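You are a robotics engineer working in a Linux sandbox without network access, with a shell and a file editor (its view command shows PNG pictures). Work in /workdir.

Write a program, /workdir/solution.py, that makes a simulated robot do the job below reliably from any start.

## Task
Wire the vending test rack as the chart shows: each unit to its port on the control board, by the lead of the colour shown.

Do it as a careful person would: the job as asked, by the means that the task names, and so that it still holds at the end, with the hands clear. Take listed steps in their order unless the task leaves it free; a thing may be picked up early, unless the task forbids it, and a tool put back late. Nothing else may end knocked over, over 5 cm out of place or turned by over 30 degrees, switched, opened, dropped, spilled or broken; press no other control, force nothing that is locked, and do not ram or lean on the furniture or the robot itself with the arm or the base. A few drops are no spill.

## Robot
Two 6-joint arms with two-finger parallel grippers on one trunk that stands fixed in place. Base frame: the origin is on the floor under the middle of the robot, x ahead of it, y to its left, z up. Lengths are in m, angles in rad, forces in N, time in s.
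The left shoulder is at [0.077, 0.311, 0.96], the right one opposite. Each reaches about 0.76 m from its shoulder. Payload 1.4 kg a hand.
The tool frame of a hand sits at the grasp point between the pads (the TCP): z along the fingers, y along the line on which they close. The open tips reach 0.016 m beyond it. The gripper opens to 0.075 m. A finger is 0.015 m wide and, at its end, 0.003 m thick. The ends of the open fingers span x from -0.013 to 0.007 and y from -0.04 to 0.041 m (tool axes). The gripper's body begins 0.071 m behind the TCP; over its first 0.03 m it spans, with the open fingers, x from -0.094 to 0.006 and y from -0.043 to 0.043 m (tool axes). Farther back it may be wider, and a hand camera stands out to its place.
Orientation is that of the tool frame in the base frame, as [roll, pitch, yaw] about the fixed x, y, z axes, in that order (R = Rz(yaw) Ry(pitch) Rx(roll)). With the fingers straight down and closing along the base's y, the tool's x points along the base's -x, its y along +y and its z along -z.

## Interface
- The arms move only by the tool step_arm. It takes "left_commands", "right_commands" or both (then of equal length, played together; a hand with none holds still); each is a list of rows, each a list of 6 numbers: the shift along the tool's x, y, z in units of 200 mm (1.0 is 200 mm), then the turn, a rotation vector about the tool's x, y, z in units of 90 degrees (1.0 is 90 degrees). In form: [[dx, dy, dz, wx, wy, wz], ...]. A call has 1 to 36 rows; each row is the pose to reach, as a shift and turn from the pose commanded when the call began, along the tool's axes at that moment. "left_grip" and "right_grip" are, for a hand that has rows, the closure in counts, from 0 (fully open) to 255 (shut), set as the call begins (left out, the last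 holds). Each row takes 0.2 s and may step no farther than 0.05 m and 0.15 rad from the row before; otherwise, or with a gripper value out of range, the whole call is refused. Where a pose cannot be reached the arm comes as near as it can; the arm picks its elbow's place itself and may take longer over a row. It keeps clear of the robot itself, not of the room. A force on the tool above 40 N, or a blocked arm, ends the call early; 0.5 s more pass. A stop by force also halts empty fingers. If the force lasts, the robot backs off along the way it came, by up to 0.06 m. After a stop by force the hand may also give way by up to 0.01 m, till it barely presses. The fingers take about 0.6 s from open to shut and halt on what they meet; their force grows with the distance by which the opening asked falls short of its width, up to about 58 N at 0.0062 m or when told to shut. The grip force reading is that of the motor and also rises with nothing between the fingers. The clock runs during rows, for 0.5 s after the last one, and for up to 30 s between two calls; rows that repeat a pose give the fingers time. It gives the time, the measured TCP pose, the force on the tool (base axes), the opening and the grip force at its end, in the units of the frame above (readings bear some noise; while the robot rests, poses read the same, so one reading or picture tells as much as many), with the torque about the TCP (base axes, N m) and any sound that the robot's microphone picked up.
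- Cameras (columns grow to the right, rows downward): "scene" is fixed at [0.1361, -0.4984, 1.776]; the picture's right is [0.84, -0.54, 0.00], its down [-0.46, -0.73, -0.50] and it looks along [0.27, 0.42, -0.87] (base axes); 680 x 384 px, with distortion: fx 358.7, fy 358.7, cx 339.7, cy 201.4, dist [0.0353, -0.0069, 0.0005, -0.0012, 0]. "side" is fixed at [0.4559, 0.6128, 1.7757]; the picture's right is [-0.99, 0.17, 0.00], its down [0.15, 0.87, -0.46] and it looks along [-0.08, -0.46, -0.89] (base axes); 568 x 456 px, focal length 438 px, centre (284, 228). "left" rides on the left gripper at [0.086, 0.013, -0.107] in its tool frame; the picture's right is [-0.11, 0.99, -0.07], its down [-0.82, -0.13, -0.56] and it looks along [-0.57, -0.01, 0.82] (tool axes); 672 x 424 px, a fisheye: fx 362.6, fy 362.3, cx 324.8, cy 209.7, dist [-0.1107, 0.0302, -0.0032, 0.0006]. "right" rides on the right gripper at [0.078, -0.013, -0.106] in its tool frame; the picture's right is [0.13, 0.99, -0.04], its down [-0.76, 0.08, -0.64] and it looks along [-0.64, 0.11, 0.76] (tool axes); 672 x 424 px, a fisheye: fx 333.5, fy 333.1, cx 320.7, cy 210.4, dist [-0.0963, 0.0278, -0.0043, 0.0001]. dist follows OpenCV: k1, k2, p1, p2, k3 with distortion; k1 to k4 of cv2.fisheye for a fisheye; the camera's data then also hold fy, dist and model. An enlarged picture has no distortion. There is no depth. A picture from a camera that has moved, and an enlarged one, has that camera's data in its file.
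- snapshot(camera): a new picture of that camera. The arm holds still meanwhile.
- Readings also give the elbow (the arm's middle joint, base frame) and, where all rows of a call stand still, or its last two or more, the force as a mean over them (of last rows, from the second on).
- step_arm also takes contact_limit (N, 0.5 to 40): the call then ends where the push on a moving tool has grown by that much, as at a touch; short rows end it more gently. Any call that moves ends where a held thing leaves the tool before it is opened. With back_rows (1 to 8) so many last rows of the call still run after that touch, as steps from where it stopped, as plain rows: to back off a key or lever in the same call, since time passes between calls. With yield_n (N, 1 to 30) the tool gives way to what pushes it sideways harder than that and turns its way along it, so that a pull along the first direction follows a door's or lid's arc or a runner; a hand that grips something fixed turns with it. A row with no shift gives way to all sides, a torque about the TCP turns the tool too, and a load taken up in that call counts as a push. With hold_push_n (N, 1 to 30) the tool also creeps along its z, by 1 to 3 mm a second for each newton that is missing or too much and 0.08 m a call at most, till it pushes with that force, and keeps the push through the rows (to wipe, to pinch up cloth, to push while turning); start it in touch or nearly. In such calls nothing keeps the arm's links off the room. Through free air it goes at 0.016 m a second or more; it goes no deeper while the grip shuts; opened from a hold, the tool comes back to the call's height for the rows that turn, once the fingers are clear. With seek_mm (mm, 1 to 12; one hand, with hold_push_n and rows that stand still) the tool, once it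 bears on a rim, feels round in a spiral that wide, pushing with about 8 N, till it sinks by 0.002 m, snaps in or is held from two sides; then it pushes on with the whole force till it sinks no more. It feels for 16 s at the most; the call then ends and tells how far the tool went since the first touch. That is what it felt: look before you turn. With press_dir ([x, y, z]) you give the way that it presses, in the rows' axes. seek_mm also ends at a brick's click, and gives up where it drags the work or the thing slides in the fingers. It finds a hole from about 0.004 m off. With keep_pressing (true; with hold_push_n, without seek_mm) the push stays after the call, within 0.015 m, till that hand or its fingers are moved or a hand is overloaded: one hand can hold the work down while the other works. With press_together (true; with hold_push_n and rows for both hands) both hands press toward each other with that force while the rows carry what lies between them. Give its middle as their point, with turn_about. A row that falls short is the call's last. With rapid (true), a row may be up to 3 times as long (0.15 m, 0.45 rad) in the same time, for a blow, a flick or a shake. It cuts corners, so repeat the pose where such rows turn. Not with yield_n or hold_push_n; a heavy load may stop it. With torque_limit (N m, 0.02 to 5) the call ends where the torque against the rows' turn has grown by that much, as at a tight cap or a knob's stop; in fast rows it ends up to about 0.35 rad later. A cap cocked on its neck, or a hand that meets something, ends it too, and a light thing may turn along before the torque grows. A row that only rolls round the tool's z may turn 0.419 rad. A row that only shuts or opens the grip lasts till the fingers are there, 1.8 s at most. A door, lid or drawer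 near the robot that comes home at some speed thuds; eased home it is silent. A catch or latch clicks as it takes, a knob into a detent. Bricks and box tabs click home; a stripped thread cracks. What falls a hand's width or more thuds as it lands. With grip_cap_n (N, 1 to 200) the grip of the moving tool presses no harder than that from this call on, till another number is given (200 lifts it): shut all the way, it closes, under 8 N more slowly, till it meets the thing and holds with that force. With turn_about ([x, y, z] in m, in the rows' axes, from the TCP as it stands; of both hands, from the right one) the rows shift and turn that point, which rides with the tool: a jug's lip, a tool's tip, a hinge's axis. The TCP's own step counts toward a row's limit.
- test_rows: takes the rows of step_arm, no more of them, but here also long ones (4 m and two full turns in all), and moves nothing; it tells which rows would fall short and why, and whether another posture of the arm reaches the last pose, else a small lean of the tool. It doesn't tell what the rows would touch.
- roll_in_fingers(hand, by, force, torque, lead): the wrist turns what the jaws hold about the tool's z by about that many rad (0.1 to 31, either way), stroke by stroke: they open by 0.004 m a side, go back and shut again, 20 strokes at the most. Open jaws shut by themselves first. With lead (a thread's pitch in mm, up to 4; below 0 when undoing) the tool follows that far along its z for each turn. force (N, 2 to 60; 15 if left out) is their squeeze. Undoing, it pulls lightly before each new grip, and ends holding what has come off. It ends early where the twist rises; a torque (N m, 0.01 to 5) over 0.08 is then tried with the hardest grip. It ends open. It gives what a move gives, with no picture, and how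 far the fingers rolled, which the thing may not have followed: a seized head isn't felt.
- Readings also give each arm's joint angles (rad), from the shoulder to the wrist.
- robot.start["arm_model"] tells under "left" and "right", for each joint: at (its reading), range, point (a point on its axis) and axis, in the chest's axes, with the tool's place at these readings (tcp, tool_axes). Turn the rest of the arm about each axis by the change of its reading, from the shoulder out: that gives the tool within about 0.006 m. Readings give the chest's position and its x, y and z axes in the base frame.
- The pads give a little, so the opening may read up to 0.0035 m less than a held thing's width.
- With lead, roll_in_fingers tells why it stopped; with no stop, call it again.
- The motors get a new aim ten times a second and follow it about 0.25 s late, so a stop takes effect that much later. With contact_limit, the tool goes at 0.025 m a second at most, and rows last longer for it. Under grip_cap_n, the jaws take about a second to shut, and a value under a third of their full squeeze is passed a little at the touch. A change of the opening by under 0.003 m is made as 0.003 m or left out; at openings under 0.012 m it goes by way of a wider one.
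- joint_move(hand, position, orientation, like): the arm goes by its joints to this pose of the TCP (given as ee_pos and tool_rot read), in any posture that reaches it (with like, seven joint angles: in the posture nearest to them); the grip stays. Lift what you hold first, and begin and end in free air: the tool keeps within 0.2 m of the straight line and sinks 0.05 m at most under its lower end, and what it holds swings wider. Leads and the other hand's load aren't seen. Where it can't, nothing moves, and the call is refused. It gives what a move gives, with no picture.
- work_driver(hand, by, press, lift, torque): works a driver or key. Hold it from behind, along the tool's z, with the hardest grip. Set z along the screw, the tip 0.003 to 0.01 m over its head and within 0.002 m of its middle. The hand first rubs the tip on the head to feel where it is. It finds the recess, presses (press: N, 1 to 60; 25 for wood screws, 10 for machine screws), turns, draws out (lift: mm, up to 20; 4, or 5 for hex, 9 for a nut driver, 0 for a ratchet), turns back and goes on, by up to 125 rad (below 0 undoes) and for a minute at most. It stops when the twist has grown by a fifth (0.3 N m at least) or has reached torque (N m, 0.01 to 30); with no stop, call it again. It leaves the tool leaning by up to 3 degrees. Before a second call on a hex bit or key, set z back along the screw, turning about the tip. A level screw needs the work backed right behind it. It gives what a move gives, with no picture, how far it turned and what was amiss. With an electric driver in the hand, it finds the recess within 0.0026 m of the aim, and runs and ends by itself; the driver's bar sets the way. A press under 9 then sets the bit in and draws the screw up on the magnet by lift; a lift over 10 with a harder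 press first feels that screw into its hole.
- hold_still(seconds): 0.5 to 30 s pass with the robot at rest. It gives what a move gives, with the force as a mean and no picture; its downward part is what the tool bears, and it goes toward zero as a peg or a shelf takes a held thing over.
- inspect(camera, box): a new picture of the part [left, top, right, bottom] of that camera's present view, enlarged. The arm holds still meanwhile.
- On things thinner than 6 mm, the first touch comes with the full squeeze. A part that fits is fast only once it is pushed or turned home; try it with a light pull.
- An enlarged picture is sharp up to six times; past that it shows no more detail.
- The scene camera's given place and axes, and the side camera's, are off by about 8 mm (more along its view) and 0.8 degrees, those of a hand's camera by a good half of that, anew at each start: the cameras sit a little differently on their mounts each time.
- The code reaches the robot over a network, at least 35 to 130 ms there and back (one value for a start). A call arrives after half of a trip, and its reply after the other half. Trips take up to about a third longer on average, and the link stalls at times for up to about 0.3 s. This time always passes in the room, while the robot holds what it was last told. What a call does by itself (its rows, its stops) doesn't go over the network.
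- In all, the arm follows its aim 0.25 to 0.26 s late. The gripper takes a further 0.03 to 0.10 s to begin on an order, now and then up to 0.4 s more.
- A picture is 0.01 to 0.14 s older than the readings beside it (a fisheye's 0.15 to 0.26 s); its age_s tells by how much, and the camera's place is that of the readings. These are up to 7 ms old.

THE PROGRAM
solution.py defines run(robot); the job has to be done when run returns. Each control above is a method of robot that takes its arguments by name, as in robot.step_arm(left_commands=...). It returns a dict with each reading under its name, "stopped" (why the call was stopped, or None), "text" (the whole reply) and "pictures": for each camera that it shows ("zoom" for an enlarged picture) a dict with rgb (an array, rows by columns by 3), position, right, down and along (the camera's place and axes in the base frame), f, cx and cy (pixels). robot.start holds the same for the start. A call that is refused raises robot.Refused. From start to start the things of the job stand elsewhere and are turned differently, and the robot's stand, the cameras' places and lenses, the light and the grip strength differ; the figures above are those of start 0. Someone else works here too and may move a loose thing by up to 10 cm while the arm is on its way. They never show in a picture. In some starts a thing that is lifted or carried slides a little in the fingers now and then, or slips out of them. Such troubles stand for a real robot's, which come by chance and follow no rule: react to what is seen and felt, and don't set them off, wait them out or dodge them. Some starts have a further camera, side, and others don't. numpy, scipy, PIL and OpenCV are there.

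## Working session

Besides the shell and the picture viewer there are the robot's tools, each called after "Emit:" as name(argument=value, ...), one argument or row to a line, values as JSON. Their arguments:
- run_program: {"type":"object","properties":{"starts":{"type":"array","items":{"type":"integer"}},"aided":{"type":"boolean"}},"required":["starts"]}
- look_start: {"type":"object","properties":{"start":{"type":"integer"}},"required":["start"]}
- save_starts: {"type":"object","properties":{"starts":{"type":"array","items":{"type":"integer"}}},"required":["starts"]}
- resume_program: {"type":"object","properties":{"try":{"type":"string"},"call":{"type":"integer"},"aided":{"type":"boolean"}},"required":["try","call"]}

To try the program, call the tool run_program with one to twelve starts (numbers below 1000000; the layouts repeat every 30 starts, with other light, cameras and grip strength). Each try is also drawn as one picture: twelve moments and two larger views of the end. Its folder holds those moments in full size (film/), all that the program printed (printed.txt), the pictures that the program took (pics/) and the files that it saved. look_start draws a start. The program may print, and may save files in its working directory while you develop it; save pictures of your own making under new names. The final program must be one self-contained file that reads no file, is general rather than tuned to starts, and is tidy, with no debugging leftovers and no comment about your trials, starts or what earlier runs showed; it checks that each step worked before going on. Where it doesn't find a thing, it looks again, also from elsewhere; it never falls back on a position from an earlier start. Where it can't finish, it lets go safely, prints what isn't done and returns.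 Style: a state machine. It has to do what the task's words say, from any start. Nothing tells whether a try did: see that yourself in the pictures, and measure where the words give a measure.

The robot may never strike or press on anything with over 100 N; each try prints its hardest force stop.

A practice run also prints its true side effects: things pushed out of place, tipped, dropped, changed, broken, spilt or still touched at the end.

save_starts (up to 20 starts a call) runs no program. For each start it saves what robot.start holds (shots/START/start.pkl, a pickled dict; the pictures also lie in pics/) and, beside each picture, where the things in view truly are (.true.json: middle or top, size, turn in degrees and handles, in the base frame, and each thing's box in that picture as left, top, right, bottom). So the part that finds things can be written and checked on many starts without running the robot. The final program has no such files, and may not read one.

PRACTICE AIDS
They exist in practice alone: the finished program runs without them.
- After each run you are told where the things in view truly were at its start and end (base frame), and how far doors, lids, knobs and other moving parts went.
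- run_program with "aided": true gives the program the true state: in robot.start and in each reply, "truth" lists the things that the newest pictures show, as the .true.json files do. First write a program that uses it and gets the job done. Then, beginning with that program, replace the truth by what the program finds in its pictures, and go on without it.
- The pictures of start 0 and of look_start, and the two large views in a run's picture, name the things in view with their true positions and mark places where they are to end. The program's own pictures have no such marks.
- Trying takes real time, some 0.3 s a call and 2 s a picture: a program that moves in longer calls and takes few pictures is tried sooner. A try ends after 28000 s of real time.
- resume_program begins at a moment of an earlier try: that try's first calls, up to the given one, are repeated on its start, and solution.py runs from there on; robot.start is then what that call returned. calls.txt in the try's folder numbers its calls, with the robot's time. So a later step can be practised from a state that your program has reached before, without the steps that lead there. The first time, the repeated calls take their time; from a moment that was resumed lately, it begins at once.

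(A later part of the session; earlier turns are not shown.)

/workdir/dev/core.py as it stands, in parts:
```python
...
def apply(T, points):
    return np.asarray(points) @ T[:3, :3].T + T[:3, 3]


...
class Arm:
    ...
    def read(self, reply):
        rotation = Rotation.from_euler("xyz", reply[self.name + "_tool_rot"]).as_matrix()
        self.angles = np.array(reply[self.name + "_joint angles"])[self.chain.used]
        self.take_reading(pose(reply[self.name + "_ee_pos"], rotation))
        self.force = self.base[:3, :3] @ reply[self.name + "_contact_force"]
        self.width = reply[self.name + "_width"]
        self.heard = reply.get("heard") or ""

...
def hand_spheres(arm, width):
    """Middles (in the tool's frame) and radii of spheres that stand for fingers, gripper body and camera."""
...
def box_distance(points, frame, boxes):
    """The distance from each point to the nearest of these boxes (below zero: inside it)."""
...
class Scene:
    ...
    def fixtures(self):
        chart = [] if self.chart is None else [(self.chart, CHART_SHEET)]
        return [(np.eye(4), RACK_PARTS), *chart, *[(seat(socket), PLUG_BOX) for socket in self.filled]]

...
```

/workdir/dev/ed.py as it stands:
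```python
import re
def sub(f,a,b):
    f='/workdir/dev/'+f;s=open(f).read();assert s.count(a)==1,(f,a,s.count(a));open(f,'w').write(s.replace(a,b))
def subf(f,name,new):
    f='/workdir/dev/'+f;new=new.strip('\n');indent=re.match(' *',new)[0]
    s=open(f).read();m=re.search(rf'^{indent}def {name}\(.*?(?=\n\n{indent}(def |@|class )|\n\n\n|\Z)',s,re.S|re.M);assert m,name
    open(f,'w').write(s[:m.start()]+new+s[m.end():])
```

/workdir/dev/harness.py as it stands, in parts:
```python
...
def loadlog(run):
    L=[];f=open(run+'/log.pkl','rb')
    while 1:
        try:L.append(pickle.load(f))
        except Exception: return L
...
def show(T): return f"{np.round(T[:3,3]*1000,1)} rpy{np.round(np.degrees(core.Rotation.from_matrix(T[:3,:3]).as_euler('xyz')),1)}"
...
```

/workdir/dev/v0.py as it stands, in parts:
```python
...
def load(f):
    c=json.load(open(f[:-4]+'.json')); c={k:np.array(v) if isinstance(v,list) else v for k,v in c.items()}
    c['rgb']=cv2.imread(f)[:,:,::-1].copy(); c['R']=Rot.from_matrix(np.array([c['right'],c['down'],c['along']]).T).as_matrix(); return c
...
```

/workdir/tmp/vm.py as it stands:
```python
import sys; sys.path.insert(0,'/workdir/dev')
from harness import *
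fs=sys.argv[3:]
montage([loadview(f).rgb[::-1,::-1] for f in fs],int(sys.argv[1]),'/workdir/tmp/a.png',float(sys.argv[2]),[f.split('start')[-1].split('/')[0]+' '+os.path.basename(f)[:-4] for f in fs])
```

Emit:
run_program(
  starts=[0,1,2,3,5,6,8,9,11,12,19,29],
  aided=true,
)

```text
start 0: the program ran to its end; ended at 459 s after 412 calls; force stops 0; side effects: none; picture: runs/023_start0/film.png
truly, at the start (base frame, m): yellow lead middle [0.387, 0.415, 0.741]; yellow plug middle [0.453, 0.5, 0.745], turned -57.0 degrees; yellow plug middle [0.491, 0.442, 0.745], turned -57.0 degrees; blue lead middle [0.314, 0.175, 0.741]; blue plug middle [0.396, 0.21, 0.745], turned -90.0 degrees; blue plug middle [0.395, 0.14, 0.745], turned -90.0 degrees; green lead middle [0.325, -0.036, 0.741]; green plug middle [0.404, 0.004, 0.745], turned -86.0 degrees; green plug middle [0.409, -0.066, 0.745], turned -86.0 degrees; white lead middle [0.61, -0.132, 0.74]; white plug middle [0.723, -0.141, 0.745], turned -113.0 degrees; white plug middle [0.696, -0.205, 0.745], turned -113.0 degrees; red lead middle [0.594, -0.445, 0.738]; red plug middle [0.688, -0.37, 0.745], turned -68.0 degrees; red plug middle [0.715, -0.435, 0.745], turned -68.0 degrees
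truly, at the end (base frame, m): yellow lead middle [0.343, 0.235, 0.76]; yellow plug middle [0.425, 0.339, 0.783], turned -85.0 degrees; yellow plug middle [0.435, 0.139, 0.782], turned -88.0 degrees; blue lead middle [0.351, 0.21, 0.771]; blue plug middle [0.429, 0.249, 0.782], turned -87.0 degrees; blue plug middle [0.433, 0.18, 0.782], turned -87.0 degrees; green lead middle [0.362, -0.023, 0.771]; green plug middle [0.441, 0.016, 0.782], turned -88.0 degrees; green plug middle [0.445, -0.054, 0.782], turned -87.0 degrees; white lead middle [0.612, -0.127, 0.741]; white plug middle [0.726, -0.131, 0.745], turned -108.0 degrees; white plug middle [0.703, -0.193, 0.745], turned -114.0 degrees; red lead middle [0.353, -0.079, 0.758]; red plug middle [0.437, 0.057, 0.782], turned -87.0 degrees; red plug middle [0.451, -0.207, 0.783], turned -87.0 degrees

start 1: the program ran to its end; ended at 591 s after 485 calls; force stops 2, the hardest at 40 N; side effects: none; picture: runs/023_start1/film.png
truly, at the start (base frame, m): yellow lead middle [0.605, 0.386, 0.741]; yellow plug middle [0.684, 0.422, 0.745], turned -64.0 degrees; yellow plug middle [0.714, 0.359, 0.745], turned -64.0 degrees; blue lead middle [0.413, 0.141, 0.741]; blue plug middle [0.488, 0.188, 0.745], turned -82.0 degrees; blue plug middle [0.498, 0.118, 0.745], turned -82.0 degrees; green lead middle [0.427, -0.077, 0.741]; green plug middle [0.505, -0.036, 0.745], turned -85.0 degrees; green plug middle [0.511, -0.105, 0.745], turned -85.0 degrees; white lead middle [0.681, -0.253, 0.741]; white plug middle [0.785, -0.208, 0.745], turned -85.0 degrees; white plug middle [0.791, -0.278, 0.745], turned -85.0 degrees; red lead middle [0.76, -0.512, 0.731]; red plug middle [0.835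, -0.422, 0.745], turned -55.0 degrees; red plug middle [0.876, -0.479, 0.745], turned -55.0 degrees
truly, at the end (base frame, m): yellow lead middle [0.466, 0.224, 0.765]; yellow plug middle [0.544, 0.313, 0.783], turned -88.0 degrees; yellow plug middle [0.55, 0.112, 0.783], turned -89.0 degrees; blue lead middle [0.469, 0.186, 0.766]; blue plug middle [0.547, 0.223, 0.783], turned -88.0 degrees; blue plug middle [0.549, 0.153, 0.783], turned -89.0 degrees; green lead middle [0.474, -0.048, 0.773]; green plug middle [0.554, -0.011, 0.783], turned -88.0 degrees; green plug middle [0.556, -0.081, 0.784], turned -88.0 degrees; white lead middle [0.658, -0.277, 0.748]; white plug middle [0.785, -0.208, 0.746], turned -85.0 degrees; white plug middle [0.728, -0.377, 0.75], turned -96.0 degrees; red lead middle [0.76, -0.513, 0.731]; red plug middle [0.835, -0.421, 0.746], turned -55.0 degrees; red plug middle [0.876, -0.479, 0.746], turned -55.0 degrees

start 2: the program ran to its end; ended at 563 s after 500 calls; force stops 0; side effects: none; picture: runs/023_start2/film.png
truly, at the start (base frame, m): yellow lead middle [0.662, 0.443, 0.745]; yellow plug middle [0.769, 0.444, 0.749], turned -108.0 degrees; yellow plug middle [0.748, 0.378, 0.749], turned -108.0 degrees; blue lead middle [0.364, 0.169, 0.745]; blue plug middle [0.449, 0.193, 0.749], turned -98.0 degrees; blue plug middle [0.439, 0.124, 0.749], turned -98.0 degrees; green lead middle [0.344, -0.091, 0.745]; green plug middle [0.427, -0.059, 0.749], turned -92.0 degrees; green plug middle [0.424, -0.129, 0.749], turned -92.0 degrees; white lead middle [0.461, -0.336, 0.746]; white plug middle [0.574, -0.296, 0.749], turned -81.0 degrees; white plug middle [0.561, -0.344, 0.75], turned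 -73.0 degrees; red lead middle [0.504, -0.411, 0.747]; red plug middle [0.621, -0.417, 0.749], turned -106.0 degrees; red plug middle [0.61, -0.465, 0.749], turned -106.0 degrees
truly, at the end (base frame, m): yellow lead middle [0.418, 0.231, 0.764]; yellow plug middle [0.511, 0.324, 0.787], turned -92.0 degrees; yellow plug middle [0.498, 0.125, 0.787], turned -96.0 degrees; blue lead middle [0.422, 0.204, 0.777]; blue plug middle [0.504, 0.235, 0.787], turned -93.0 degrees; blue plug middle [0.5, 0.165, 0.787], turned -93.0 degrees; green lead middle [0.407, -0.027, 0.774]; green plug middle [0.489, 0.002, 0.787], turned -94.0 degrees; green plug middle [0.484, -0.068, 0.787], turned -94.0 degrees; white lead middle [0.397, -0.026, 0.763]; white plug middle [0.493, 0.084, 0.787], turned -93.0 degrees; white plug middle [0.477, -0.148, 0.787], turned -95.0 degrees; red lead middle [0.395, -0.083, 0.771]; red plug middle [0.49, 0.043, 0.787], turned 87.0 degrees; red plug middle [0.472, -0.22, 0.787], turned 88.0 degrees

start 3: the program ran to its end; ended at 481 s after 405 calls; force stops 0; side effects: none; picture: runs/023_start3/film.png
truly, at the start (base frame, m): yellow lead middle [0.667, 0.417, 0.734]; yellow plug middle [0.774, 0.426, 0.739], turned -104.0 degrees; yellow plug middle [0.758, 0.358, 0.739], turned -104.0 degrees; blue lead middle [0.354, 0.133, 0.734]; blue plug middle [0.436, 0.166, 0.739], turned -92.0 degrees; blue plug middle [0.434, 0.096, 0.739], turned -91.0 degrees; green lead middle [0.341, 0.009, 0.734]; green plug middle [0.427, 0.03, 0.739], turned -100.0 degrees; green plug middle [0.415, -0.039, 0.739], turned -100.0 degrees; white lead middle [0.505, -0.281, 0.734]; white plug middle [0.616, -0.257, 0.739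], turned -96.0 degrees; white plug middle [0.609, -0.327, 0.739], turned -96.0 degrees; red lead middle [0.574, -0.451, 0.734]; red plug middle [0.69, -0.418, 0.739], turned -91.0 degrees; red plug middle [0.689, -0.488, 0.739], turned -91.0 degrees; vending test rack middle [0.534, 0.071, 0.794], turned -91.0 degrees
truly, at the end (base frame, m): yellow lead middle [0.361, 0.276, 0.747]; yellow plug middle [0.478, 0.337, 0.776], turned -90.0 degrees; yellow plug middle [0.408, 0.145, 0.741], turned -136.0 degrees; blue lead middle [0.397, 0.212, 0.766]; blue plug middle [0.478, 0.247, 0.776], turned -90.0 degrees; blue plug middle [0.477, 0.177, 0.776], turned -90.0 degrees; green lead middle [0.396, -0.021, 0.766]; green plug middle [0.476, 0.013, 0.776], turned -91.0 degrees; green plug middle [0.476, -0.057, 0.776], turned -91.0 degrees; white lead middle [0.505, -0.282, 0.735]; white plug middle [0.615, -0.258, 0.74], turned -85.0 degrees; white plug middle [0.609, -0.327, 0.739], turned -96.0 degrees; red lead middle [0.383, -0.077, 0.753]; red plug middle [0.475, 0.054, 0.776], turned -89.0 degrees; red plug middle [0.474, -0.21, 0.777], turned -90.0 degrees

start 5: the program ran to its end; ended at 580 s after 525 calls; force stops 0; side effects: none; picture: runs/023_start5/film.png
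truly, at the start (base frame, m): yellow lead middle [0.573, 0.325, 0.738]; yellow plug middle [0.666, 0.343, 0.743], turned -83.0 degrees; yellow plug middle [0.674, 0.274, 0.743], turned -83.0 degrees; blue lead middle [0.302, 0.04, 0.739]; blue plug middle [0.374, 0.09, 0.743], turned -79.0 degrees; blue plug middle [0.388, 0.022, 0.743], turned -79.0 degrees; green lead middle [0.293, -0.108, 0.739]; green plug middle [0.381, -0.099, 0.743], turned -107.0 degrees; green plug middle [0.36, -0.165, 0.743], turned -107.0 degrees; white lead middle [0.393, -0.358, 0.738]; white plug middle [0.507, -0.355, 0.743], turned -107.0 degrees; white plug middle [0.487, -0.422, 0.743], turned -107.0 degrees; red lead middle [0.479, -0.534, 0.737]; red plug middle [0.577, -0.464, 0.743], turned -71.0 degrees; red plug middle [0.6, -0.53, 0.743], turned -71.0 degrees; vending test rack middle [0.506, -0.007, 0.798], turned -96.0 degrees
truly, at the end (base frame, m): yellow lead middle [0.382, 0.185, 0.758]; yellow plug middle [0.474, 0.264, 0.78], turned -95.0 degrees; yellow plug middle [0.452, 0.065, 0.78], turned -97.0 degrees; blue lead middle [0.38, 0.149, 0.77]; blue plug middle [0.464, 0.175, 0.78], turned -96.0 degrees; blue plug middle [0.456, 0.106, 0.78], turned -96.0 degrees; green lead middle [0.355, -0.083, 0.77]; green plug middle [0.439, -0.057, 0.78], turned -96.0 degrees; green plug middle [0.431, -0.127, 0.78], turned -96.0 degrees; white lead middle [0.345, -0.082, 0.757]; white plug middle [0.446, 0.024, 0.78], turned -95.0 degrees; white plug middle [0.421, -0.207, 0.78], turned -97.0 degrees; red lead middle [0.335, -0.137, 0.757]; red plug middle [0.44, -0.017, 0.78], turned -94.0 degrees; red plug middle [0.413, -0.279, 0.78], turned -96.0 degrees

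start 6: the program ran to its end; ended at 516 s after 439 calls; force stops 0; side effects: none; picture: runs/023_start6/film.png
truly, at the start (base frame, m): yellow lead middle [0.66, 0.441, 0.737]; yellow plug middle [0.768, 0.442, 0.741], turned -109.0 degrees; yellow plug middle [0.745, 0.375, 0.741], turned -109.0 degrees; blue lead middle [0.393, 0.116, 0.737]; blue plug middle [0.471, 0.156, 0.741], turned -86.0 degrees; blue plug middle [0.476, 0.087, 0.741], turned -86.0 degrees; green lead middle [0.388, -0.105, 0.737]; green plug middle [0.472, -0.077, 0.741], turned -94.0 degrees; green plug middle [0.467, -0.147, 0.741], turned -94.0 degrees; white lead middle [0.563, -0.254, 0.737]; white plug middle [0.677, -0.256, 0.742], turned -109.0 degrees; white plug middle [0.653, -0.323, 0.741], turned -109.0 degrees; red lead middle [0.577, -0.366, 0.737]; red plug middle [0.693, -0.399, 0.741], turned -123.0 degrees; red plug middle [0.656, -0.458, 0.741], turned -123.0 degrees
truly, at the end (base frame, m): yellow lead middle [0.433, 0.2, 0.756]; yellow plug middle [0.521, 0.298, 0.779], turned -90.0 degrees; yellow plug middle [0.518, 0.097, 0.779], turned -92.0 degrees; blue lead middle [0.439, 0.174, 0.769]; blue plug middle [0.52, 0.208, 0.779], turned -91.0 degrees; blue plug middle [0.519, 0.138, 0.779], turned -90.0 degrees; green lead middle [0.436, -0.06, 0.769]; green plug middle [0.517, -0.026, 0.779], turned -90.0 degrees; green plug middle [0.516, -0.096, 0.779], turned -90.0 degrees; white lead middle [0.563, -0.255, 0.738]; white plug middle [0.677, -0.256, 0.742], turned -109.0 degrees; white plug middle [0.652, -0.32, 0.744], turned -94.0 degrees; red lead middle [0.423, -0.116, 0.755]; red plug middle [0.516, 0.015, 0.779],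 turned -90.0 degrees; red plug middle [0.512, -0.249, 0.78], turned -91.0 degrees

start 8: the program ran to its end; ended at 349 s after 306 calls; force stops 1, the hardest at 94 N; side effects: none; picture: runs/023_start8/film.png
truly, at the start (base frame, m): yellow lead middle [0.596, 0.333, 0.745]; yellow plug middle [0.704, 0.33, 0.749], turned -111.0 degrees; yellow plug middle [0.679, 0.264, 0.749], turned -111.0 degrees; blue lead middle [0.325, 0.113, 0.745]; blue plug middle [0.407, 0.146, 0.749], turned -91.0 degrees; blue plug middle [0.406, 0.076, 0.749], turned -91.0 degrees; green lead middle [0.327, -0.118, 0.745]; green plug middle [0.409, -0.084, 0.749], turned -91.0 degrees; green plug middle [0.408, -0.154, 0.749], turned -91.0 degrees; white lead middle [0.583, -0.266, 0.745]; white plug middle [0.689, -0.225, 0.749], turned -87.0 degrees; white plug middle [0.693, -0.295, 0.749], turned -87.0 degrees; red lead middle [0.545, -0.519, 0.742]; red plug middle [0.648, -0.456, 0.749], turned -75.0 degrees; red plug middle [0.666, -0.524, 0.749], turned -75.0 degrees; vending test rack middle [0.504, 0.02, 0.805], turned -91.0 degrees
truly, at the end (base frame, m): yellow lead middle [0.597, 0.335, 0.746]; yellow plug middle [0.704, 0.33, 0.749], turned -111.0 degrees; blue lead middle [0.364, 0.164, 0.776]; blue plug middle [0.445, 0.198, 0.787], turned -91.0 degrees; blue plug middle [0.444, 0.128, 0.787], turned -91.0 degrees; green lead middle [0.36, -0.07, 0.775]; green plug middle [0.441, -0.036, 0.787], turned -91.0 degrees; green plug middle [0.44, -0.106, 0.787], turned -91.0 degrees; white lead middle [0.583, -0.271, 0.745]; white plug middle [0.69, -0.239, 0.75], turned -85.0 degrees; white plug middle [0.693, -0.295, 0.749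], turned -87.0 degrees; red lead middle [0.346, -0.125, 0.763]; red plug middle [0.44, 0.005, 0.787], turned -90.0 degrees; red plug middle [0.435, -0.259, 0.787], turned -91.0 degrees

start 9: the program ran to its end; ended at 478 s after 413 calls; force stops 0; side effects: none; picture: runs/023_start9/film.png
truly, at the start (base frame, m): yellow lead middle [0.587, 0.338, 0.748]; yellow plug middle [0.693, 0.318, 0.752], turned -120.0 degrees; yellow plug middle [0.658, 0.257, 0.752], turned -120.0 degrees; blue lead middle [0.357, 0.109, 0.748]; blue plug middle [0.443, 0.129, 0.752], turned -100.0 degrees; blue plug middle [0.431, 0.06, 0.752], turned -100.0 degrees; green lead middle [0.343, -0.187, 0.748]; green plug middle [0.405, -0.124, 0.752], turned -68.0 degrees; green plug middle [0.431, -0.189, 0.752], turned -68.0 degrees; white lead middle [0.527, -0.396, 0.748]; white plug middle [0.635, -0.354, 0.752], turned -79.0 degrees; white plug middle [0.632, -0.409, 0.752], turned -82.0 degrees; red lead middle [0.534, -0.489, 0.748]; red plug middle [0.653, -0.487, 0.752], turned -101.0 degrees; red plug middle [0.637, -0.553, 0.752], turned -106.0 degrees
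truly, at the end (base frame, m): yellow lead middle [0.612, 0.344, 0.75]; yellow plug middle [0.714, 0.305, 0.755], turned -139.0 degrees; yellow plug middle [0.658, 0.257, 0.752], turned -120.0 degrees; blue lead middle [0.407, 0.147, 0.78]; blue plug middle [0.488, 0.18, 0.79], turned -92.0 degrees; blue plug middle [0.486, 0.11, 0.79], turned -92.0 degrees; green lead middle [0.399, -0.086, 0.78]; green plug middle [0.481, -0.054, 0.79], turned -92.0 degrees; green plug middle [0.479, -0.124, 0.79], turned -92.0 degrees; white lead middle [0.39, -0.085, 0.766]; white plug middle [0.482, 0.028, 0.79], turned -91.0 degrees; white plug middle [0.475, -0.205, 0.79], turned -92.0 degrees; red lead middle [0.385, -0.141, 0.768]; red plug middle [0.481, -0.013, 0.79], turned -91.0 degrees; red plug middle [0.473, -0.277, 0.79], turned -92.0 degrees

start 11: the program ran to its end; ended at 464 s after 426 calls; force stops 1, the hardest at 40 N; side effects: none; picture: runs/023_start11/film.png
truly, at the start (base frame, m): yellow lead middle [0.599, 0.347, 0.743]; yellow plug middle [0.68, 0.347, 0.748], turned -91.0 degrees; yellow plug middle [0.679, 0.277, 0.748], turned -91.0 degrees; blue lead middle [0.36, 0.035, 0.744]; blue plug middle [0.439, 0.074, 0.748], turned -87.0 degrees; blue plug middle [0.442, 0.004, 0.748], turned -87.0 degrees; green lead middle [0.356, -0.13, 0.744]; green plug middle [0.438, -0.097, 0.748], turned -91.0 degrees; green plug middle [0.436, -0.167, 0.748], turned -91.0 degrees; white lead middle [0.631, -0.279, 0.743]; white plug middle [0.745, -0.282, 0.748], turned -109.0 degrees; white plug middle [0.721, -0.348, 0.748], turned -110.0 degrees; red lead middle [0.614, -0.535, 0.742]; red plug middle [0.698, -0.449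, 0.748], turned -61.0 degrees; red plug middle [0.732, -0.51, 0.748], turned -61.0 degrees; vending test rack middle [0.561, 0.005, 0.804], turned -95.0 degrees
truly, at the end (base frame, m): yellow lead middle [0.442, 0.179, 0.776]; yellow plug middle [0.505, 0.077, 0.785], turned -97.0 degrees; yellow plug middle [0.523, 0.276, 0.785], turned 86.0 degrees; blue lead middle [0.432, 0.16, 0.773]; blue plug middle [0.515, 0.187, 0.785], turned -96.0 degrees; blue plug middle [0.508, 0.117, 0.785], turned -96.0 degrees; green lead middle [0.409, -0.073, 0.774]; green plug middle [0.493, -0.046, 0.785], turned -95.0 degrees; green plug middle [0.486, -0.116, 0.785], turned -96.0 degrees; white lead middle [0.629, -0.291, 0.746]; white plug middle [0.737, -0.313, 0.75], turned -103.0 degrees; white plug middle [0.72, -0.348, 0.748], turned -110.0 degrees; red lead middle [0.392, -0.127, 0.761]; red plug middle [0.495, -0.005, 0.785], turned -94.0 degrees; red plug middle [0.47, -0.268, 0.786], turned -95.0 degrees

start 12: the program ran to its end; ended at 514 s after 481 calls; force stops 0; side effects: none; picture: runs/023_start12/film.png
truly, at the start (base frame, m): yellow lead middle [0.462, 0.461, 0.739]; yellow plug middle [0.563, 0.499, 0.743], turned -89.0 degrees; yellow plug middle [0.565, 0.429, 0.743], turned -89.0 degrees; blue lead middle [0.304, 0.173, 0.739]; blue plug middle [0.38, 0.218, 0.743], turned -83.0 degrees; blue plug middle [0.389, 0.148, 0.743], turned -83.0 degrees; green lead middle [0.31, -0.045, 0.739]; green plug middle [0.389, -0.005, 0.743], turned -87.0 degrees; green plug middle [0.393, -0.075, 0.743], turned -87.0 degrees; white lead middle [0.561, -0.24, 0.739]; white plug middle [0.645, -0.157, 0.743], turned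 -99.0 degrees; white plug middle [0.634, -0.226, 0.743], turned -99.0 degrees; red lead middle [0.59, -0.416, 0.739]; red plug middle [0.699, -0.365, 0.743], turned -82.0 degrees; red plug middle [0.709, -0.434, 0.743], turned -82.0 degrees
truly, at the end (base frame, m): yellow lead middle [0.335, 0.241, 0.758]; yellow plug middle [0.416, 0.344, 0.781], turned -85.0 degrees; yellow plug middle [0.428, 0.145, 0.781], turned -89.0 degrees; blue lead middle [0.343, 0.215, 0.771]; blue plug middle [0.422, 0.255, 0.781], turned -87.0 degrees; blue plug middle [0.426, 0.185, 0.781], turned -86.0 degrees; green lead middle [0.361, -0.019, 0.761]; green plug middle [0.436, 0.021, 0.781], turned -86.0 degrees; green plug middle [0.441, -0.048, 0.781], turned -87.0 degrees; white lead middle [0.357, -0.032, 0.761]; white plug middle [0.429, 0.103, 0.781], turned -86.0 degrees; white plug middle [0.444, -0.129, 0.781], turned -87.0 degrees; red lead middle [0.349, -0.073, 0.758]; red plug middle [0.432, 0.062, 0.781], turned -86.0 degrees; red plug middle [0.449, -0.201, 0.781], turned -87.0 degrees

start 19: the program ran to its end; ended at 609 s after 536 calls; force stops 0; side effects: none; picture: runs/023_start19/film.png
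truly, at the start (base frame, m): yellow lead middle [0.694, 0.481, 0.752]; yellow plug middle [0.8, 0.46, 0.756], turned -120.0 degrees; yellow plug middle [0.765, 0.399, 0.756], turned -120.0 degrees; blue lead middle [0.398, 0.138, 0.752]; blue plug middle [0.481, 0.169, 0.756], turned -93.0 degrees; blue plug middle [0.477, 0.099, 0.756], turned -93.0 degrees; green lead middle [0.381, -0.017, 0.752]; green plug middle [0.452, 0.036, 0.756], turned -76.0 degrees; green plug middle [0.469, -0.032, 0.756], turned -76.0 degrees; white lead middle [0.503, -0.365, 0.752]; white plug middle [0.586, -0.288, 0.756], turned -65.0 degrees; white plug middle [0.615, -0.351, 0.756], turned -65.0 degrees; red lead middle [0.64, -0.453, 0.752]; red plug middle [0.761, -0.451, 0.756], turned -106.0 degrees; red plug middle [0.742, -0.518, 0.756], turned -106.0 degrees
truly, at the end (base frame, m): yellow lead middle [0.694, 0.481, 0.752]; yellow plug middle [0.8, 0.46, 0.756], turned -120.0 degrees; yellow plug middle [0.765, 0.399, 0.756], turned -121.0 degrees; blue lead middle [0.451, 0.217, 0.784]; blue plug middle [0.534, 0.246, 0.794], turned -95.0 degrees; blue plug middle [0.529, 0.176, 0.794], turned -94.0 degrees; green lead middle [0.433, -0.016, 0.784]; green plug middle [0.516, 0.012, 0.794], turned -94.0 degrees; green plug middle [0.511, -0.057, 0.794], turned -94.0 degrees; white lead middle [0.423, -0.014, 0.77]; white plug middle [0.521, 0.094, 0.794], turned -94.0 degrees; white plug middle [0.503, -0.138, 0.794], turned -95.0 degrees; red lead middle [0.416, -0.07, 0.772]; red plug middle [0.517, 0.053, 0.794], turned -94.0 degrees; red plug middle [0.497, -0.21, 0.794], turned -95.0 degrees

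start 29: the program ran to its end; ended at 517 s after 423 calls; force stops 0; side effects: none; picture: runs/023_start29/film.png
truly, at the start (base frame, m): yellow lead middle [0.606, 0.246, 0.746]; yellow plug middle [0.67, 0.333, 0.75], turned -55.0 degrees; yellow plug middle [0.71, 0.275, 0.75], turned -55.0 degrees; blue lead middle [0.357, 0.149, 0.746]; blue plug middle [0.436, 0.187, 0.75], turned -88.0 degrees; blue plug middle [0.439, 0.117, 0.75], turned -88.0 degrees; green lead middle [0.338, -0.13, 0.746]; green plug middle [0.414, -0.085, 0.75], turned -82.0 degrees; green plug middle [0.423, -0.154, 0.75], turned -82.0 degrees; white lead middle [0.589, -0.312, 0.746]; white plug middle [0.69, -0.245, 0.75], turned -98.0 degrees; white plug middle [0.68, -0.315, 0.75], turned -99.0 degrees; red lead middle [0.611, -0.511, 0.745]; red plug middle [0.695, -0.424, 0.75], turned -60.0 degrees; red plug middle [0.729, -0.484, 0.75], turned -60.0 degrees; vending test rack middle [0.534, 0.02, 0.806], turned -89.0 degrees
truly, at the end (base frame, m): yellow lead middle [0.605, 0.247, 0.748]; yellow plug middle [0.671, 0.322, 0.754], turned -81.0 degrees; yellow plug middle [0.71, 0.276, 0.75], turned -55.0 degrees; blue lead middle [0.391, 0.16, 0.777]; blue plug middle [0.471, 0.197, 0.787], turned -89.0 degrees; blue plug middle [0.471, 0.126, 0.788], turned -88.0 degrees; green lead middle [0.393, -0.072, 0.777]; green plug middle [0.474, -0.037, 0.787], turned -90.0 degrees; green plug middle [0.474, -0.107, 0.788], turned -90.0 degrees; white lead middle [0.597, -0.323, 0.746]; white plug middle [0.7, -0.255, 0.75], turned -94.0 degrees; white plug middle [0.683, -0.314, 0.75], turned -92.0 degrees; red lead middle [0.352, -0.097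, 0.753]; red plug middle [0.471, 0.004, 0.788], turned -90.0 degrees; red plug middle [0.395, -0.269, 0.75], turned -154.0 degrees
```

```bash
cd /workdir; python3 tmp/sum.py 023 | grep -v "blue@.*lPcaeuR([A-Z]*,1.) lPcaeuR([A-Z]*,1.)$" | grep -v "green@.*: lPcaeuR([A-Z]*,1.) lPcaeuR([A-Z]*,1.)$" | grep -v "'\]"; grep -h '!!' runs/023_start*/out.txt | grep -v "None snap" | cut -c1-190
```

```text
023_start0 [411] t=456 rt=834 FINISH red COINS 
    yellow@182: lPHcaeuR(B,16) lPcaeuR(CO,14)
    white@266: l-P l-P l--P l--PHT
    red@307: lPHcaeuR(D,14) lPcaeuR(MO,12)RRRRRRRR<finish>
023_start1 [484] t=588 rt=928 FINISH red COINS 
    yellow@180: l--PHcL lPcaeuR(B,14) lPcaeu!R(CO,-)
    white@286: l-----D-- l--PHT
    red@317: l-----D-------------- l-----D-------------- l-----D-------------- l-----D-------------- l-----D-------------- l-----D-------------- l-----D--------------RRRGu!R(B,-)RRRGuR(CO,12)<finish>
023_start2 [499] t=560 rt=1025 FINISH red COINS 
    blue@37: lPcabaeuR(KE,14) lPcaeuR(A,12)
    yellow@186: l-----D lPHcaeuR(B,12) lPcaeuR(CO,14)
    white@283: lPHcaeuR(C,16) lPcaeuR(DI,16)
    red@369: l--P lPHcaeuR(D,14) lPcaeuR(MO,18)RRRRRRRRRR<finish>
023_start3 [404] t=478 rt=862 FINISH red COINS 
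    yellow@175: l-PHcL lPcaXL lPcaeuR(CO,16) lP lP lP lP
    white@283: lPHT
    red@297: lPHcaeuR(D,14) lPcaeuR(MO,12)RRRRRRR<finish>
023_start5 [524] t=578 rt=1117 FINISH red COINS 
    yellow@172: lPHcaeuR(B,14) lPcaeuR(CO,16)
    white@263: lPHcaeuR(C,18) lPcaeuR(DI,12)
    red@344: lPHcaeuR(D,14) lPcaeubaXL lPcaeubaeuR(MO,16)RRRRRRRRRR<finish>
023_start6 [438] t=513 rt=936 FINISH red COINS 
    yellow@170: l-PHcL lPcaXL lPc?aebaeuR(B,18) lPcaeuR(CO,16)
    white@311: l--PHT
    red@325: lPHcaeuR(D,16) lPcaeuR(MO,18)RRRRRRRR<finish>
023_start8 [305] t=346 rt=639 FINISH red KEYPAD 
    yellow@177: lPHT
    white@192: lP!HT
    red@208: lPHcaeuR(D,12) lPcaeuR(MO,12)RRRRRR<finish>
023_start9 [412] t=475 rt=877 FINISH red KEYPAD 
    yellow@200: l--PHT
    white@223: lPHcaeuR(C,16) lPcaeuR(DI,16)
    red@306: lPHcaeuR(D,14) lPcaeuR(MO,14)RRRRRRRR<finish>
023_start11 [425] t=461 rt=879 FINISH red COINS  nocentre
    blue@37: lPc?aeuR(KE,14) lPcaeuR(A,12)
    yellow@174: lPHcaeuR(B,14) lPc?a?XL lPcaeuR(CO,16)
    white@294: lPHT!
    red@310: lPHcaeuR(D,14) lPcaeuR(MO,14)RRRRRRRR<finish>
023_start12 [480] t=512 rt=1015 FINISH red COINS 
    yellow@177: lPHcaeuR(B,12) lPcaeuR(CO,16)
    white@263: l--PHcL lPcaeuR(C,16) lPcaeuR(DI,16)
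    red@363: lPHcaeuR(D,18) lPcaeuR(MO,14)RRRRRRRRRR<finish>
023_start19 [535] t=605 rt=1001 FINISH red KEYPAD 
    blue@37: lPc?aeuR(KE,16) lPcaeuR(A,14)
    yellow@175: l-----D- l-----D- l-----D- l-----D- l-----D- l-----D- l-----D-
    white@267: lPHcaeuR(C,16) lPcaeuR(DI,12)
    red@353: l-----D l-----D lPHcabaeuR(D,12) lPcababaeuR(MO,14)RRRRRRRR<finish>
023_start29 [422] t=514 rt=809 FINISH red KEYPAD 
    green@112: lPcaeuR(E,22) lPcaeuR(BI,16)
    yellow@184: l--PHT
    white@203: l-P l-P l-P lP lP lP lP
    red@277: lP lP lP lPHcabaeuR(D,16) lP lP lPRRRRR<finish>
      !! left stopped in row 3 (left hand): the force on the tool passed its limit at 40 N (the readings are from after the stop); the commanded pose is now the measured one  [-27.9 267.   5
      !! left stopped in row 3 (left hand): the force on the tool passed its limit at 40 N (the readings are from after the stop); the commanded pose is now the measured one  [-23.4  67.3  5
      !! right stopped in row 8 (right hand): the force on the tool passed its limit at 40 N (the readings are from after the stop); the commanded pose is now the measured one  [ 246.8 -267.
      !! right stopped in row 4 (right hand): the force on the tool passed its limit at 94 N (the readings are from after the stop); the commanded pose is now the measured one  [ 245.  -245.
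```

```bash
cd /workdir && sed -n '/LOCATE white/,/LOCATE red/p' runs/023_start8/out.txt | cut -c1-330; cat > tmp/lg.py <<'E'
import sys,glob; sys.path.insert(0,'/workdir/dev')
from harness import *
d,a,b=sys.argv[1:4]
for n,name,k,o,dt in loadlog('/workdir/runs/'+d):
    if int(a)<=n<=int(b) and name=='step_arm':
        h='left' if 'left_commands' in k else 'right'
        print(n,h[0],len(k[h+'_commands']),np.round(np.array(k[h+'_commands'][-1])*[200,200,200,90,90,90],1),k.get(h+'_grip',''),o[h+'_ee_pos'],o[h+'_contact_force'],o[h+'_width'],np.round(np.delete(o[h+'_joint angles'],2),2),(o['stopped'] or '')[:90],o.get('heard') or '')
E
python3 tmp/lg.py 023_start8 193 208; python3 tmp/vm.py 3 .6 $(ls runs/023_start8/v/* | awk -F/ '{n=substr($4,1,4)+0} n>=192 && n<=207')
```

```text
[192] t=219 rt=394 LOCATE white B 
[194] t=222 rt=398 PLAN white B ([ 239.2 -241.7    7. ] rpy[0. 0. 4.], [ 244.5 -311.7    7. ] rpy[0. 0. 4.])
      plan_grasp (twist  rpy[13.  0. 12.] hold [-10.3   0.   11. ] rpy[180.  40. 180.] open 0.036 plug [ 238.5 -239.5    7.5] rpy[ 0.4 -2.3  4.1], [-13.  26.  45.] rpy[0. 0. 0.]) 
[194] t=222 rt=398 PICK white C 
      confirm ([ 238.3 -239.6    1.5] rpy[-1.5  0.2  4.1], 0.87) 
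      confirm ([ 236.7 -240.8    0.7] rpy[3.2 0.6 4.1], 0.83) 
      !! right stopped in row 4 (right hand): the force on the tool passed its limit at 94 N (the readings are from after the stop); the commanded pose is now the measured one  [ 245.  -245.9   11.5] rpy[ 162.9   42.7 -174.7] [-6.  -0.9  2.6]
[202] t=233 rt=413 HOIST white C 
[205] t=236 rt=422 PUT_BACK white C ([ 205.4 -250.3   95. ] rpy[ 0. 17.  6.], [ 244.5 -311.7    7. ] rpy[0. 0. 4.])
[208] t=241 rt=434 CHOOSE_LEAD white C ([ 240.5 -255.7    8. ] rpy[ 0. -2.  6.], [ 244.5 -311.7    7. ] rpy[0. 0. 4.])
[208] t=241 rt=434 LOCATE red C 
193 r 9 [-211.5  150.6  -34.6    1.8   -5.2    0.6] 0 [0.4535, -0.2889, 1.0989] [-1.7, -0.3, -1.5] 0.0746 [0.04 0.42 0.83 1.49 1.61 0.  ]  
195 r 12 [-95.1  63.  356.6 -18.9 -14.6  -6.5] 133 [0.6826, -0.2292, 0.8104] [-0.7, -0.3, 0.6] 0.0356 [ 0.04  1.22  0.71  0.56  1.27 -0.08]  
197 r 4 [22.3 -7.6 27.2 -0.2 -0.1  0. ]  [0.6854, -0.2286, 0.798] [-4.2, 0.0, 4.8] 0.0356 [ 0.04  1.23  0.74  0.51  1.26 -0.08]  
199 r 4 [29.4 -9.3 29.2  0.3  0.9  0.1]  [0.6874, -0.2299, 0.7966] [6.4, -0.8, 17.9] 0.0356 [ 0.04  1.24  0.72  0.51  1.26 -0.06]  
200 r 4 [29.9 -7.4 27.8  0.1  1.1 -0.8]  [0.6996, -0.2314, 0.7561] [-6.0, -0.8, 2.6] 0.0356 [ 0.03  1.33  0.73  0.36  1.25 -0.08] stopped in row 4 (right hand): the force on the tool passed its limit at 94 N (the reading 
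201 r 3 [0. 0. 0. 0. 0. 0.] 255 [0.7008, -0.2322, 0.7567] [2.1, 0.5, 0.8] 0.0126 [ 0.03  1.33  0.73  0.36  1.26 -0.08]  
202 r 3 [-13.4   5.7 -26.6  -0.    0.    0. ]  [0.6938, -0.2332, 0.7829] [6.5, 0.2, -1.3] 0.0126 [ 0.03  1.22  0.84  0.34  1.26 -0.08]  
203 r 2 [-22.    6.1 -24.3   0.   -0.   -0. ]  [0.6933, -0.2348, 0.8017] [17.6, 1.0, -6.5] 0.0126 [ 0.03  1.19  0.82  0.4   1.26 -0.09]  
204 r 2 [-22.    6.2 -24.3   0.   -0.   -0. ]  [0.678, -0.2335, 0.8287] [-6.9, -0.5, -1.9] 0.0124 [ 0.03  1.16  0.76  0.57  1.26 -0.09]  
205 r 2 [-21.9   6.2 -24.3   0.    0.    0. ]  [0.6683, -0.2335, 0.8513] [-10.1, -0.4, -4.2] 0.0124 [ 0.03  1.15  0.66  0.73  1.26 -0.09]  
206 r 8 [ 92.8 -18.8  88.9   0.1   3.8   1. ]  [0.6862, -0.232, 0.7976] [-0.9, -1.8, 11.9] 0.0124 [ 0.04  1.22  0.76  0.49  1.27 -0.08]  
207 r 3 [0. 0. 0. 0. 0. 0.] 165 [0.6863, -0.2325, 0.7977] [1.2, -1.9, 13.2] 0.0264 [ 0.04  1.22  0.76  0.49  1.28 -0.08]  
208 r 5 [-30.4   9.7 -38.6   0.   -0.   -0. ]  [0.6801, -0.2322, 0.7966] [-10.1, -0.4, -0.7] 0.0264 [ 0.04  1.22  0.76  0.52  1.28 -0.08]  
```

View /workdir/tmp/a.png

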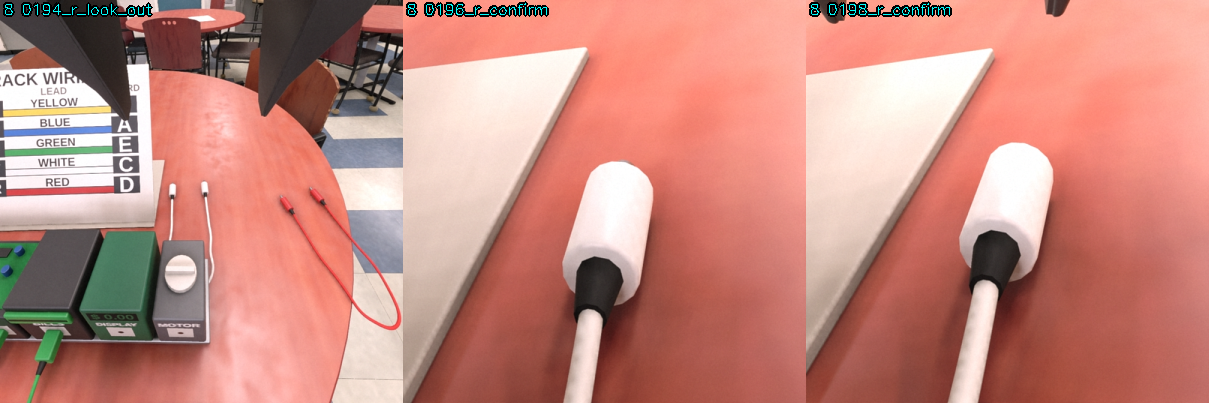

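```bash
cd /workdir && cat > tmp/c1.py <<'E'
import sys,glob; sys.path.insert(0,'/workdir/dev')
from harness import *
from core import *
def job(run,n):
    fs=[f for f in sorted(glob.glob(f'/workdir/runs/{run}/st/*.pkl')) if int(f[-8:-4])<=n];return pickle.load(open(fs[-1],'rb'))[0]
if __name__=='__main__':
  run=sys.argv[1];L={l[0]:l for l in loadlog('/workdir/runs/'+run)}
  for n in map(int,sys.argv[2:]):
    J=job(run,n);h=J.hand;h.read(L[n][3]);T=h.tool
    m,r=hand_spheres(h,h.width);P=apply(T,m)
    print(n,show(T),'cam',np.round((T@h.mount)[:3,3],3),'view',np.round((T@h.mount)[:3,2],2),np.round(h.force,1),'lag',np.round((h.aim-T)[:3,3]*1e3))
    for nm,(f,b) in zip(('rack','chart'),J.scene.fixtures()):
        g=box_distance(P,f,b)-r;k=np.argmin(g);print('    ',nm,round(float(g[k]),4),m[k],r[k],end='')
    print()
  print('mount',h.mount[:3,3],'chart',show(J.scene.chart))
E
python3 tmp/c1.py 023_start8 195 197 199 200 206; ls runs/023_start8/film; python3 -c "
from PIL import Image
print(Image.open('/workdir/runs/023_start8/film.png').size)"
```

```text
195 [ 229.6 -243.9   66. ] rpy[ 163.5   38.8 -174.7] cam [ 0.118 -0.288  0.092] view [ 0.9   0.36 -0.25] [-0.7 -0.3  0.6] lag [-220.  -63.  294.]
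     rack 0.0108 [ 0.0742 -0.006  -0.0981] 0.02     chart 0.0072 [-0.0315  0.0314 -0.024 ] 0.0
197 [ 232.  -243.3   53.6] rpy[ 162.7   39.6 -174.8] cam [ 0.12  -0.289  0.077] view [ 0.9   0.37 -0.24] [-4.2 -0.1  4.8] lag [-222.  -64.  306.]
     rack 0.0119 [ 0.0742 -0.006  -0.0981] 0.02     chart 0.0069 [-0.0485  0.0365 -0.04  ] 0.0
199 [ 234.  -244.6   52.2] rpy[ 162.2   39.6 -176. ] cam [ 0.121 -0.288  0.075] view [ 0.9   0.36 -0.24] [ 6.4 -0.7 17.9] lag [-224.  -62.  308.]
     rack 0.0132 [ 0.0742 -0.006  -0.0981] 0.02     chart 0.0087 [-0.094   0.0428 -0.061 ] 0.0
200 [ 245.  -245.9   11.5] rpy[ 162.9   42.7 -174.7] cam [ 0.132 -0.291  0.029] view [ 0.91  0.37 -0.19] [-6.  -0.9  2.6] lag [-235.  -61.  348.]
     rack 0.0177 [ 0.0742 -0.006  -0.0981] 0.02     chart 0.013 [ 0.006   0.0381 -0.045 ] 0.0
206 [ 232.9 -246.7   53.2] rpy[ 163.8   40.1 -174.4] cam [ 0.12  -0.291  0.076] view [ 0.9   0.36 -0.23] [-0.9 -1.8 11.9] lag [ 4. -1. 88.]
     rack 0.0123 [ 0.0742 -0.006  -0.0981] 0.02     chart 0.0187 [-0.094   0.0312 -0.061 ] 0.0
mount [ 0.0742 -0.006  -0.0981] chart [160.9  -4.8   0.8] rpy[-0.2 30.4  1.1]
00_0s.png
01_22s.png
02_42s.png
03_66s.png
04_89s.png
05_105s.png
06_132s.png
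07_155s.png
08_192s.png
09_238s.png
10_283s.png
11_349s.png
(1280, 1000)
```

```bash
cd /workdir && sed -n '/LOCATE white/,/LOCATE red/p' runs/023_start0/out.txt | grep -v CHOOSE | cut -c1-230 | head -24; echo; sed -n '/LOCATE white/,$p' runs/023_start29/out.txt | grep -E "PLAN|confirm|plan_grasp \(" | cut -c1-190 | awk 'NR<=8 || (NR>=13&&NR<=16) || NR>=26' | head -50
```

```text
[266] t=286 rt=530 LOCATE white COINS 
[268] t=289 rt=534 PLAN white COINS ([ 261.3 -228.4    7. ] rpy[  0.   0. -26.], [ 231.  -290.9    7. ] rpy[  0.   0. -26.])
      plan_grasp None 
      plan_grasp (twist  rpy[13.  0. 12.] hold [-11.7   0.    9.6] rpy[180.  47. 180.] open 0.036 plug [ 263.3 -224.     6.6] rpy[ -1.1  -2.1 -26. ], [ -70. -230.    7.] rpy[  0.    0.  -14.3]) 
[268] t=289 rt=535 PICK white None 
      confirm ([ 263.1 -221.5   -7.8] rpy[  0.   0. -11.], 0.00) 
[270] t=294 rt=540 LOCATE white None 
[272] t=297 rt=544 PLAN white None ([ 261.3 -228.4    7. ] rpy[  0.   0. -26.], [ 231.  -290.9    7. ] rpy[  0.   0. -26.])
      plan_grasp None 
      plan_grasp (twist  rpy[13.  0. 12.] hold [-11.7   0.    9.6] rpy[180.  47. 180.] open 0.036 plug [ 264.  -225.4    7.6] rpy[ -0.4  -1.  -25.9], [ -70. -230.    7.] rpy[  0.    0.  -14.3]) 
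[272] t=297 rt=545 PICK white None 
      confirm ([ 249.2 -208.6    5.4] rpy[ -0.3  -0.3 -22.9], 0.42) 
      confirm ([ 255.3 -214.9    3.1] rpy[ -2.    0.1 -24.8], 0.33) 
[281] t=311 rt=564 LOCATE white None 
[283] t=314 rt=569 PLAN white None ([ 264.9 -218.5    7. ] rpy[  0.   0. -21.], [ 231.  -290.9    7. ] rpy[  0.   0. -26.])
      plan_grasp None 
      plan_grasp None 
      plan_grasp (twist  rpy[ 13.   0. -12.] hold [-10.3   0.   11. ] rpy[180.  40. 180.] open 0.036 plug [ 232.9 -288.1    7.1] rpy[ -0.7  -1.1 -25.5], [ -70. -300.    7.] rpy[  0.    0.  -14.3]) 
[283] t=314 rt=570 PICK white None 
      confirm ([ 226.6 -275.5    3.7] rpy[ -0.4  -2.  -24.4], 0.83) 
      confirm ([ 227.2 -279.5    3.9] rpy[ -0.7  -0.  -24.6], 0.53) 
[292] t=327 rt=589 LOCATE white None 
[294] t=330 rt=595 PLAN white None ([ 265.9 -218.6    7. ] rpy[  0.   0. -21.], [ 235.4 -284.1    7. ] rpy[  0.   0. -21.])
      plan_grasp None 

[205] t=236 rt=418 PLAN white None ([ 201.4 -267.7    7. ] rpy[ 0.  0. -9.], [ 190.1 -337.5    7. ] rpy[  0.   0. -10.])
      plan_grasp (twist  rpy[13.  0. 35.] hold [-10.3   0.   11. ] rpy[180.  40. 180.] open 0.036 plug [ 201.4 -261.4    6.5] rpy[-0.8 -1.4 -9.2], [ -70. -230.    7.] rpy[  0.    0.  -14.3])
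      confirm ([ 202.3 -269.6    5.3] rpy[ -0.6  -0.8 -10.7], 0.90) 
      confirm ([ 203.  -269.2    4.8] rpy[-1.9  0.1 -9.8], 0.91) 
[215] t=251 rt=434 PLAN white None ([ 202.3 -269.7    7. ] rpy[  0.   0. -10.], [ 190.1 -337.5    7. ] rpy[  0.   0. -10.])
      plan_grasp (twist  rpy[13.  0. 35.] hold [-10.3   0.   11. ] rpy[180.  40. 180.] open 0.036 plug [ 202.3 -262.9    5.7] rpy[ 2.4 -0.9 -9.8], [ -70. -230.    7.] rpy[  0.    0.  -14.3])
      confirm ([ 203.  -270.9    5.4] rpy[  1.2   0.2 -10.4], 0.91) 
      confirm ([ 204.5 -270.4    4.7] rpy[  1.3  -0.1 -11. ], 0.90) 
[236] t=281 rt=469 PLAN white None ([ 206.3 -269.8    7. ] rpy[0. 0. 2.], [ 190.1 -337.5    7. ] rpy[ 0.  0. -6.])
      plan_grasp (twist  rpy[13.  0. 24.] hold [-10.3   0.   11. ] rpy[180.  40. 180.] open 0.036 plug [ 206.3 -263.6    6.2] rpy[-1.2 -1.6  2.8], [-13.  26.  45.] rpy[0. 0. 0.]) 
      confirm ([ 208.2 -271.     4.7] rpy[-0.5 -0.7  2. ], 0.89) 
      confirm ([ 207.8 -271.4    3.5] rpy[-1.3 -0.2  1.5], 0.83) 
      plan_grasp (twist  rpy[13.  0. 24.] hold [-10.3   0.   11. ] rpy[180.  40. 180.] open 0.036 plug [ 210.4 -267.2    4.5] rpy[ 2.5 -1.7 -2.2], [-13.  26.  45.] rpy[0. 0. 0.]) 
      confirm ([ 210.9 -273.8    4.8] rpy[ 0.4 -0.7 -3.3], 0.90) 
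      confirm ([ 210.7 -274.3    4.9] rpy[-2.3 -0.2 -3.6], 0.83) 
[279] t=343 rt=537 PLAN red C ([ 203.2 -446.7    7. ] rpy[ 0.  0. 29.], [ 236.2 -507.3    7. ] rpy[ 0.  0. 29.])
      plan_grasp (twist  rpy[0. 0. 0.] hold [-10.9   0.   10.4] rpy[180.  43. 180.] open 0.036 plug [ 203.7 -441.7    6.7] rpy[ 0.3 -1.  29.5], [-13. -15.  45.] rpy[0. 0. 0.]) 
      confirm ([ 205.7 -444.1    4.4] rpy[ 4.7 -0.2 29.4], 0.77) 
      confirm ([ 205.9 -445.3    3.1] rpy[-0.9 -0.2 29.5], 0.50) 
[290] t=358 rt=555 PLAN red D ([ 209.4 -437.8    7. ] rpy[ 0.  0. 33.], [ 236.2 -507.3    7. ] rpy[ 0.  0. 29.])
      plan_grasp (twist  rpy[  0.   0. -12.] hold [-10.3   0.   11. ] rpy[180.  40. 180.] open 0.036 plug [ 209.3 -433.2    7.6] rpy[-0.3 -1.4 34. ], [-13. -15.  45.] rpy[0. 0. 0.]) 
      confirm ([ 211.5 -432.7    4. ] rpy[-5.1 -0.4 34. ], 0.83) 
      confirm ([ 211.1 -433.4    3.2] rpy[ 2.7  0.1 34.1], 0.60) 
      confirm ([ 238.1 -501.8    6.7] rpy[-0.4 -0.6 30.9], 0.93) 
[301] t=371 rt=573 PLAN red D ([ 213.5 -431.9    7. ] rpy[ 0.  0. 23.], [ 237.2 -507.3    7. ] rpy[ 0.  0. 30.])
      plan_grasp (twist  rpy[0. 0. 0.] hold [-10.9   0.   10.4] rpy[180.  43. 180.] open 0.036 plug [ 216.2 -426.8    6.3] rpy[-0.5 -1.7 23.7], [-13. -15.  45.] rpy[0. 0. 0.]) 
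      confirm ([ 215.7 -427.4    3.3] rpy[ 6.7 -0.  23.9], 0.77) 
      confirm ([ 215.9 -427.6    2.7] rpy[ 0.6  0.1 23.9], 0.50) 
[311] t=385 rt=588 PLAN red D ([ 215.6 -428.     7. ] rpy[ 0.  0. 24.], [ 237.2 -507.3    7. ] rpy[ 0.  0. 30.])
      plan_grasp (twist  rpy[0. 0. 0.] hold [-10.9   0.   10.4] rpy[180.  43. 180.] open 0.036 plug [ 216.9 -423.2    6.4] rpy[-0.8 -1.6 24.9], [-13. -15.  45.] rpy[0. 0. 0.]) 
      confirm ([ 217.6 -423.9    3.2] rpy[ 3.9 -0.5 25. ], 0.73) 
      confirm ([ 217.7 -424.3    2.7] rpy[-1.8  0.  25. ], 0.53) 
[376] t=455 rt=743 PLAN red D ([-13.3 -14.9  45. ] rpy[ 0.  1. -1.], [-107.9 -280.3    7. ] rpy[  0.   0. -62.])
      plan_grasp (twist  rpy[0. 0. 0.] hold [-10.3   0.   11. ] rpy[180.  40. 180.] open 0.036 plug [-106.6 -278.3    5.8] rpy[ -0.5  -0.1 -61.3], [ -13. -279.   45.] rpy[0. 0. 0.]) 
      confirm ([ -98.1 -270.     7.2] rpy[  1.6  -1.3 -61.5], 0.83) 
      confirm ([ -97.3 -269.3    7.9] rpy[  0.7  -0.9 -61.5], 0.57) 
[387] t=470 rt=759 PLAN red MOTOR ([-13.3 -14.9  45. ] rpy[ 0.  1. -1.], [-105.  -283.3    7. ] rpy[  0.   0. -65.])
      plan_grasp (twist  rpy[0. 0. 0.] hold [-10.3   0.   11. ] rpy[180.  40. 180.] open 0.036 plug [-102.6 -282.     6.6] rpy[ -0.4  -1.1 -64.5], [ -13. -279.   45.] rpy[0. 0. 0.]) 
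      confirm ([ -93.6 -273.2    7.4] rpy[  0.7  -1.4 -64.1], 0.83) 
      confirm ([ -93.1 -272.3    7.7] rpy[  0.9  -0.9 -64. ], 0.57) 
[397] t=485 rt=775 PLAN red MOTOR ([-13.3 -14.9  45. ] rpy[ 0.  1. -1.], [ -99.  -285.4    7. ] rpy[  0.   0. -64.])
      plan_grasp (twist  rpy[0. 0. 0.] hold [-10.3   0.   11. ] rpy[180.  40. 180.] open 0.036 plug [ -97.1 -283.9    6.8] rpy[  1.3  -0.4 -64.1], [ -13. -279.   45.] rpy[0. 0. 0.]) 
      confirm ([ -88.2 -274.     7.3] rpy[ -0.   -1.2 -63.7], 0.90) 
      confirm ([ -87.7 -273.9    7.7] rpy[ -1.4  -0.9 -63.7], 0.50) 
```

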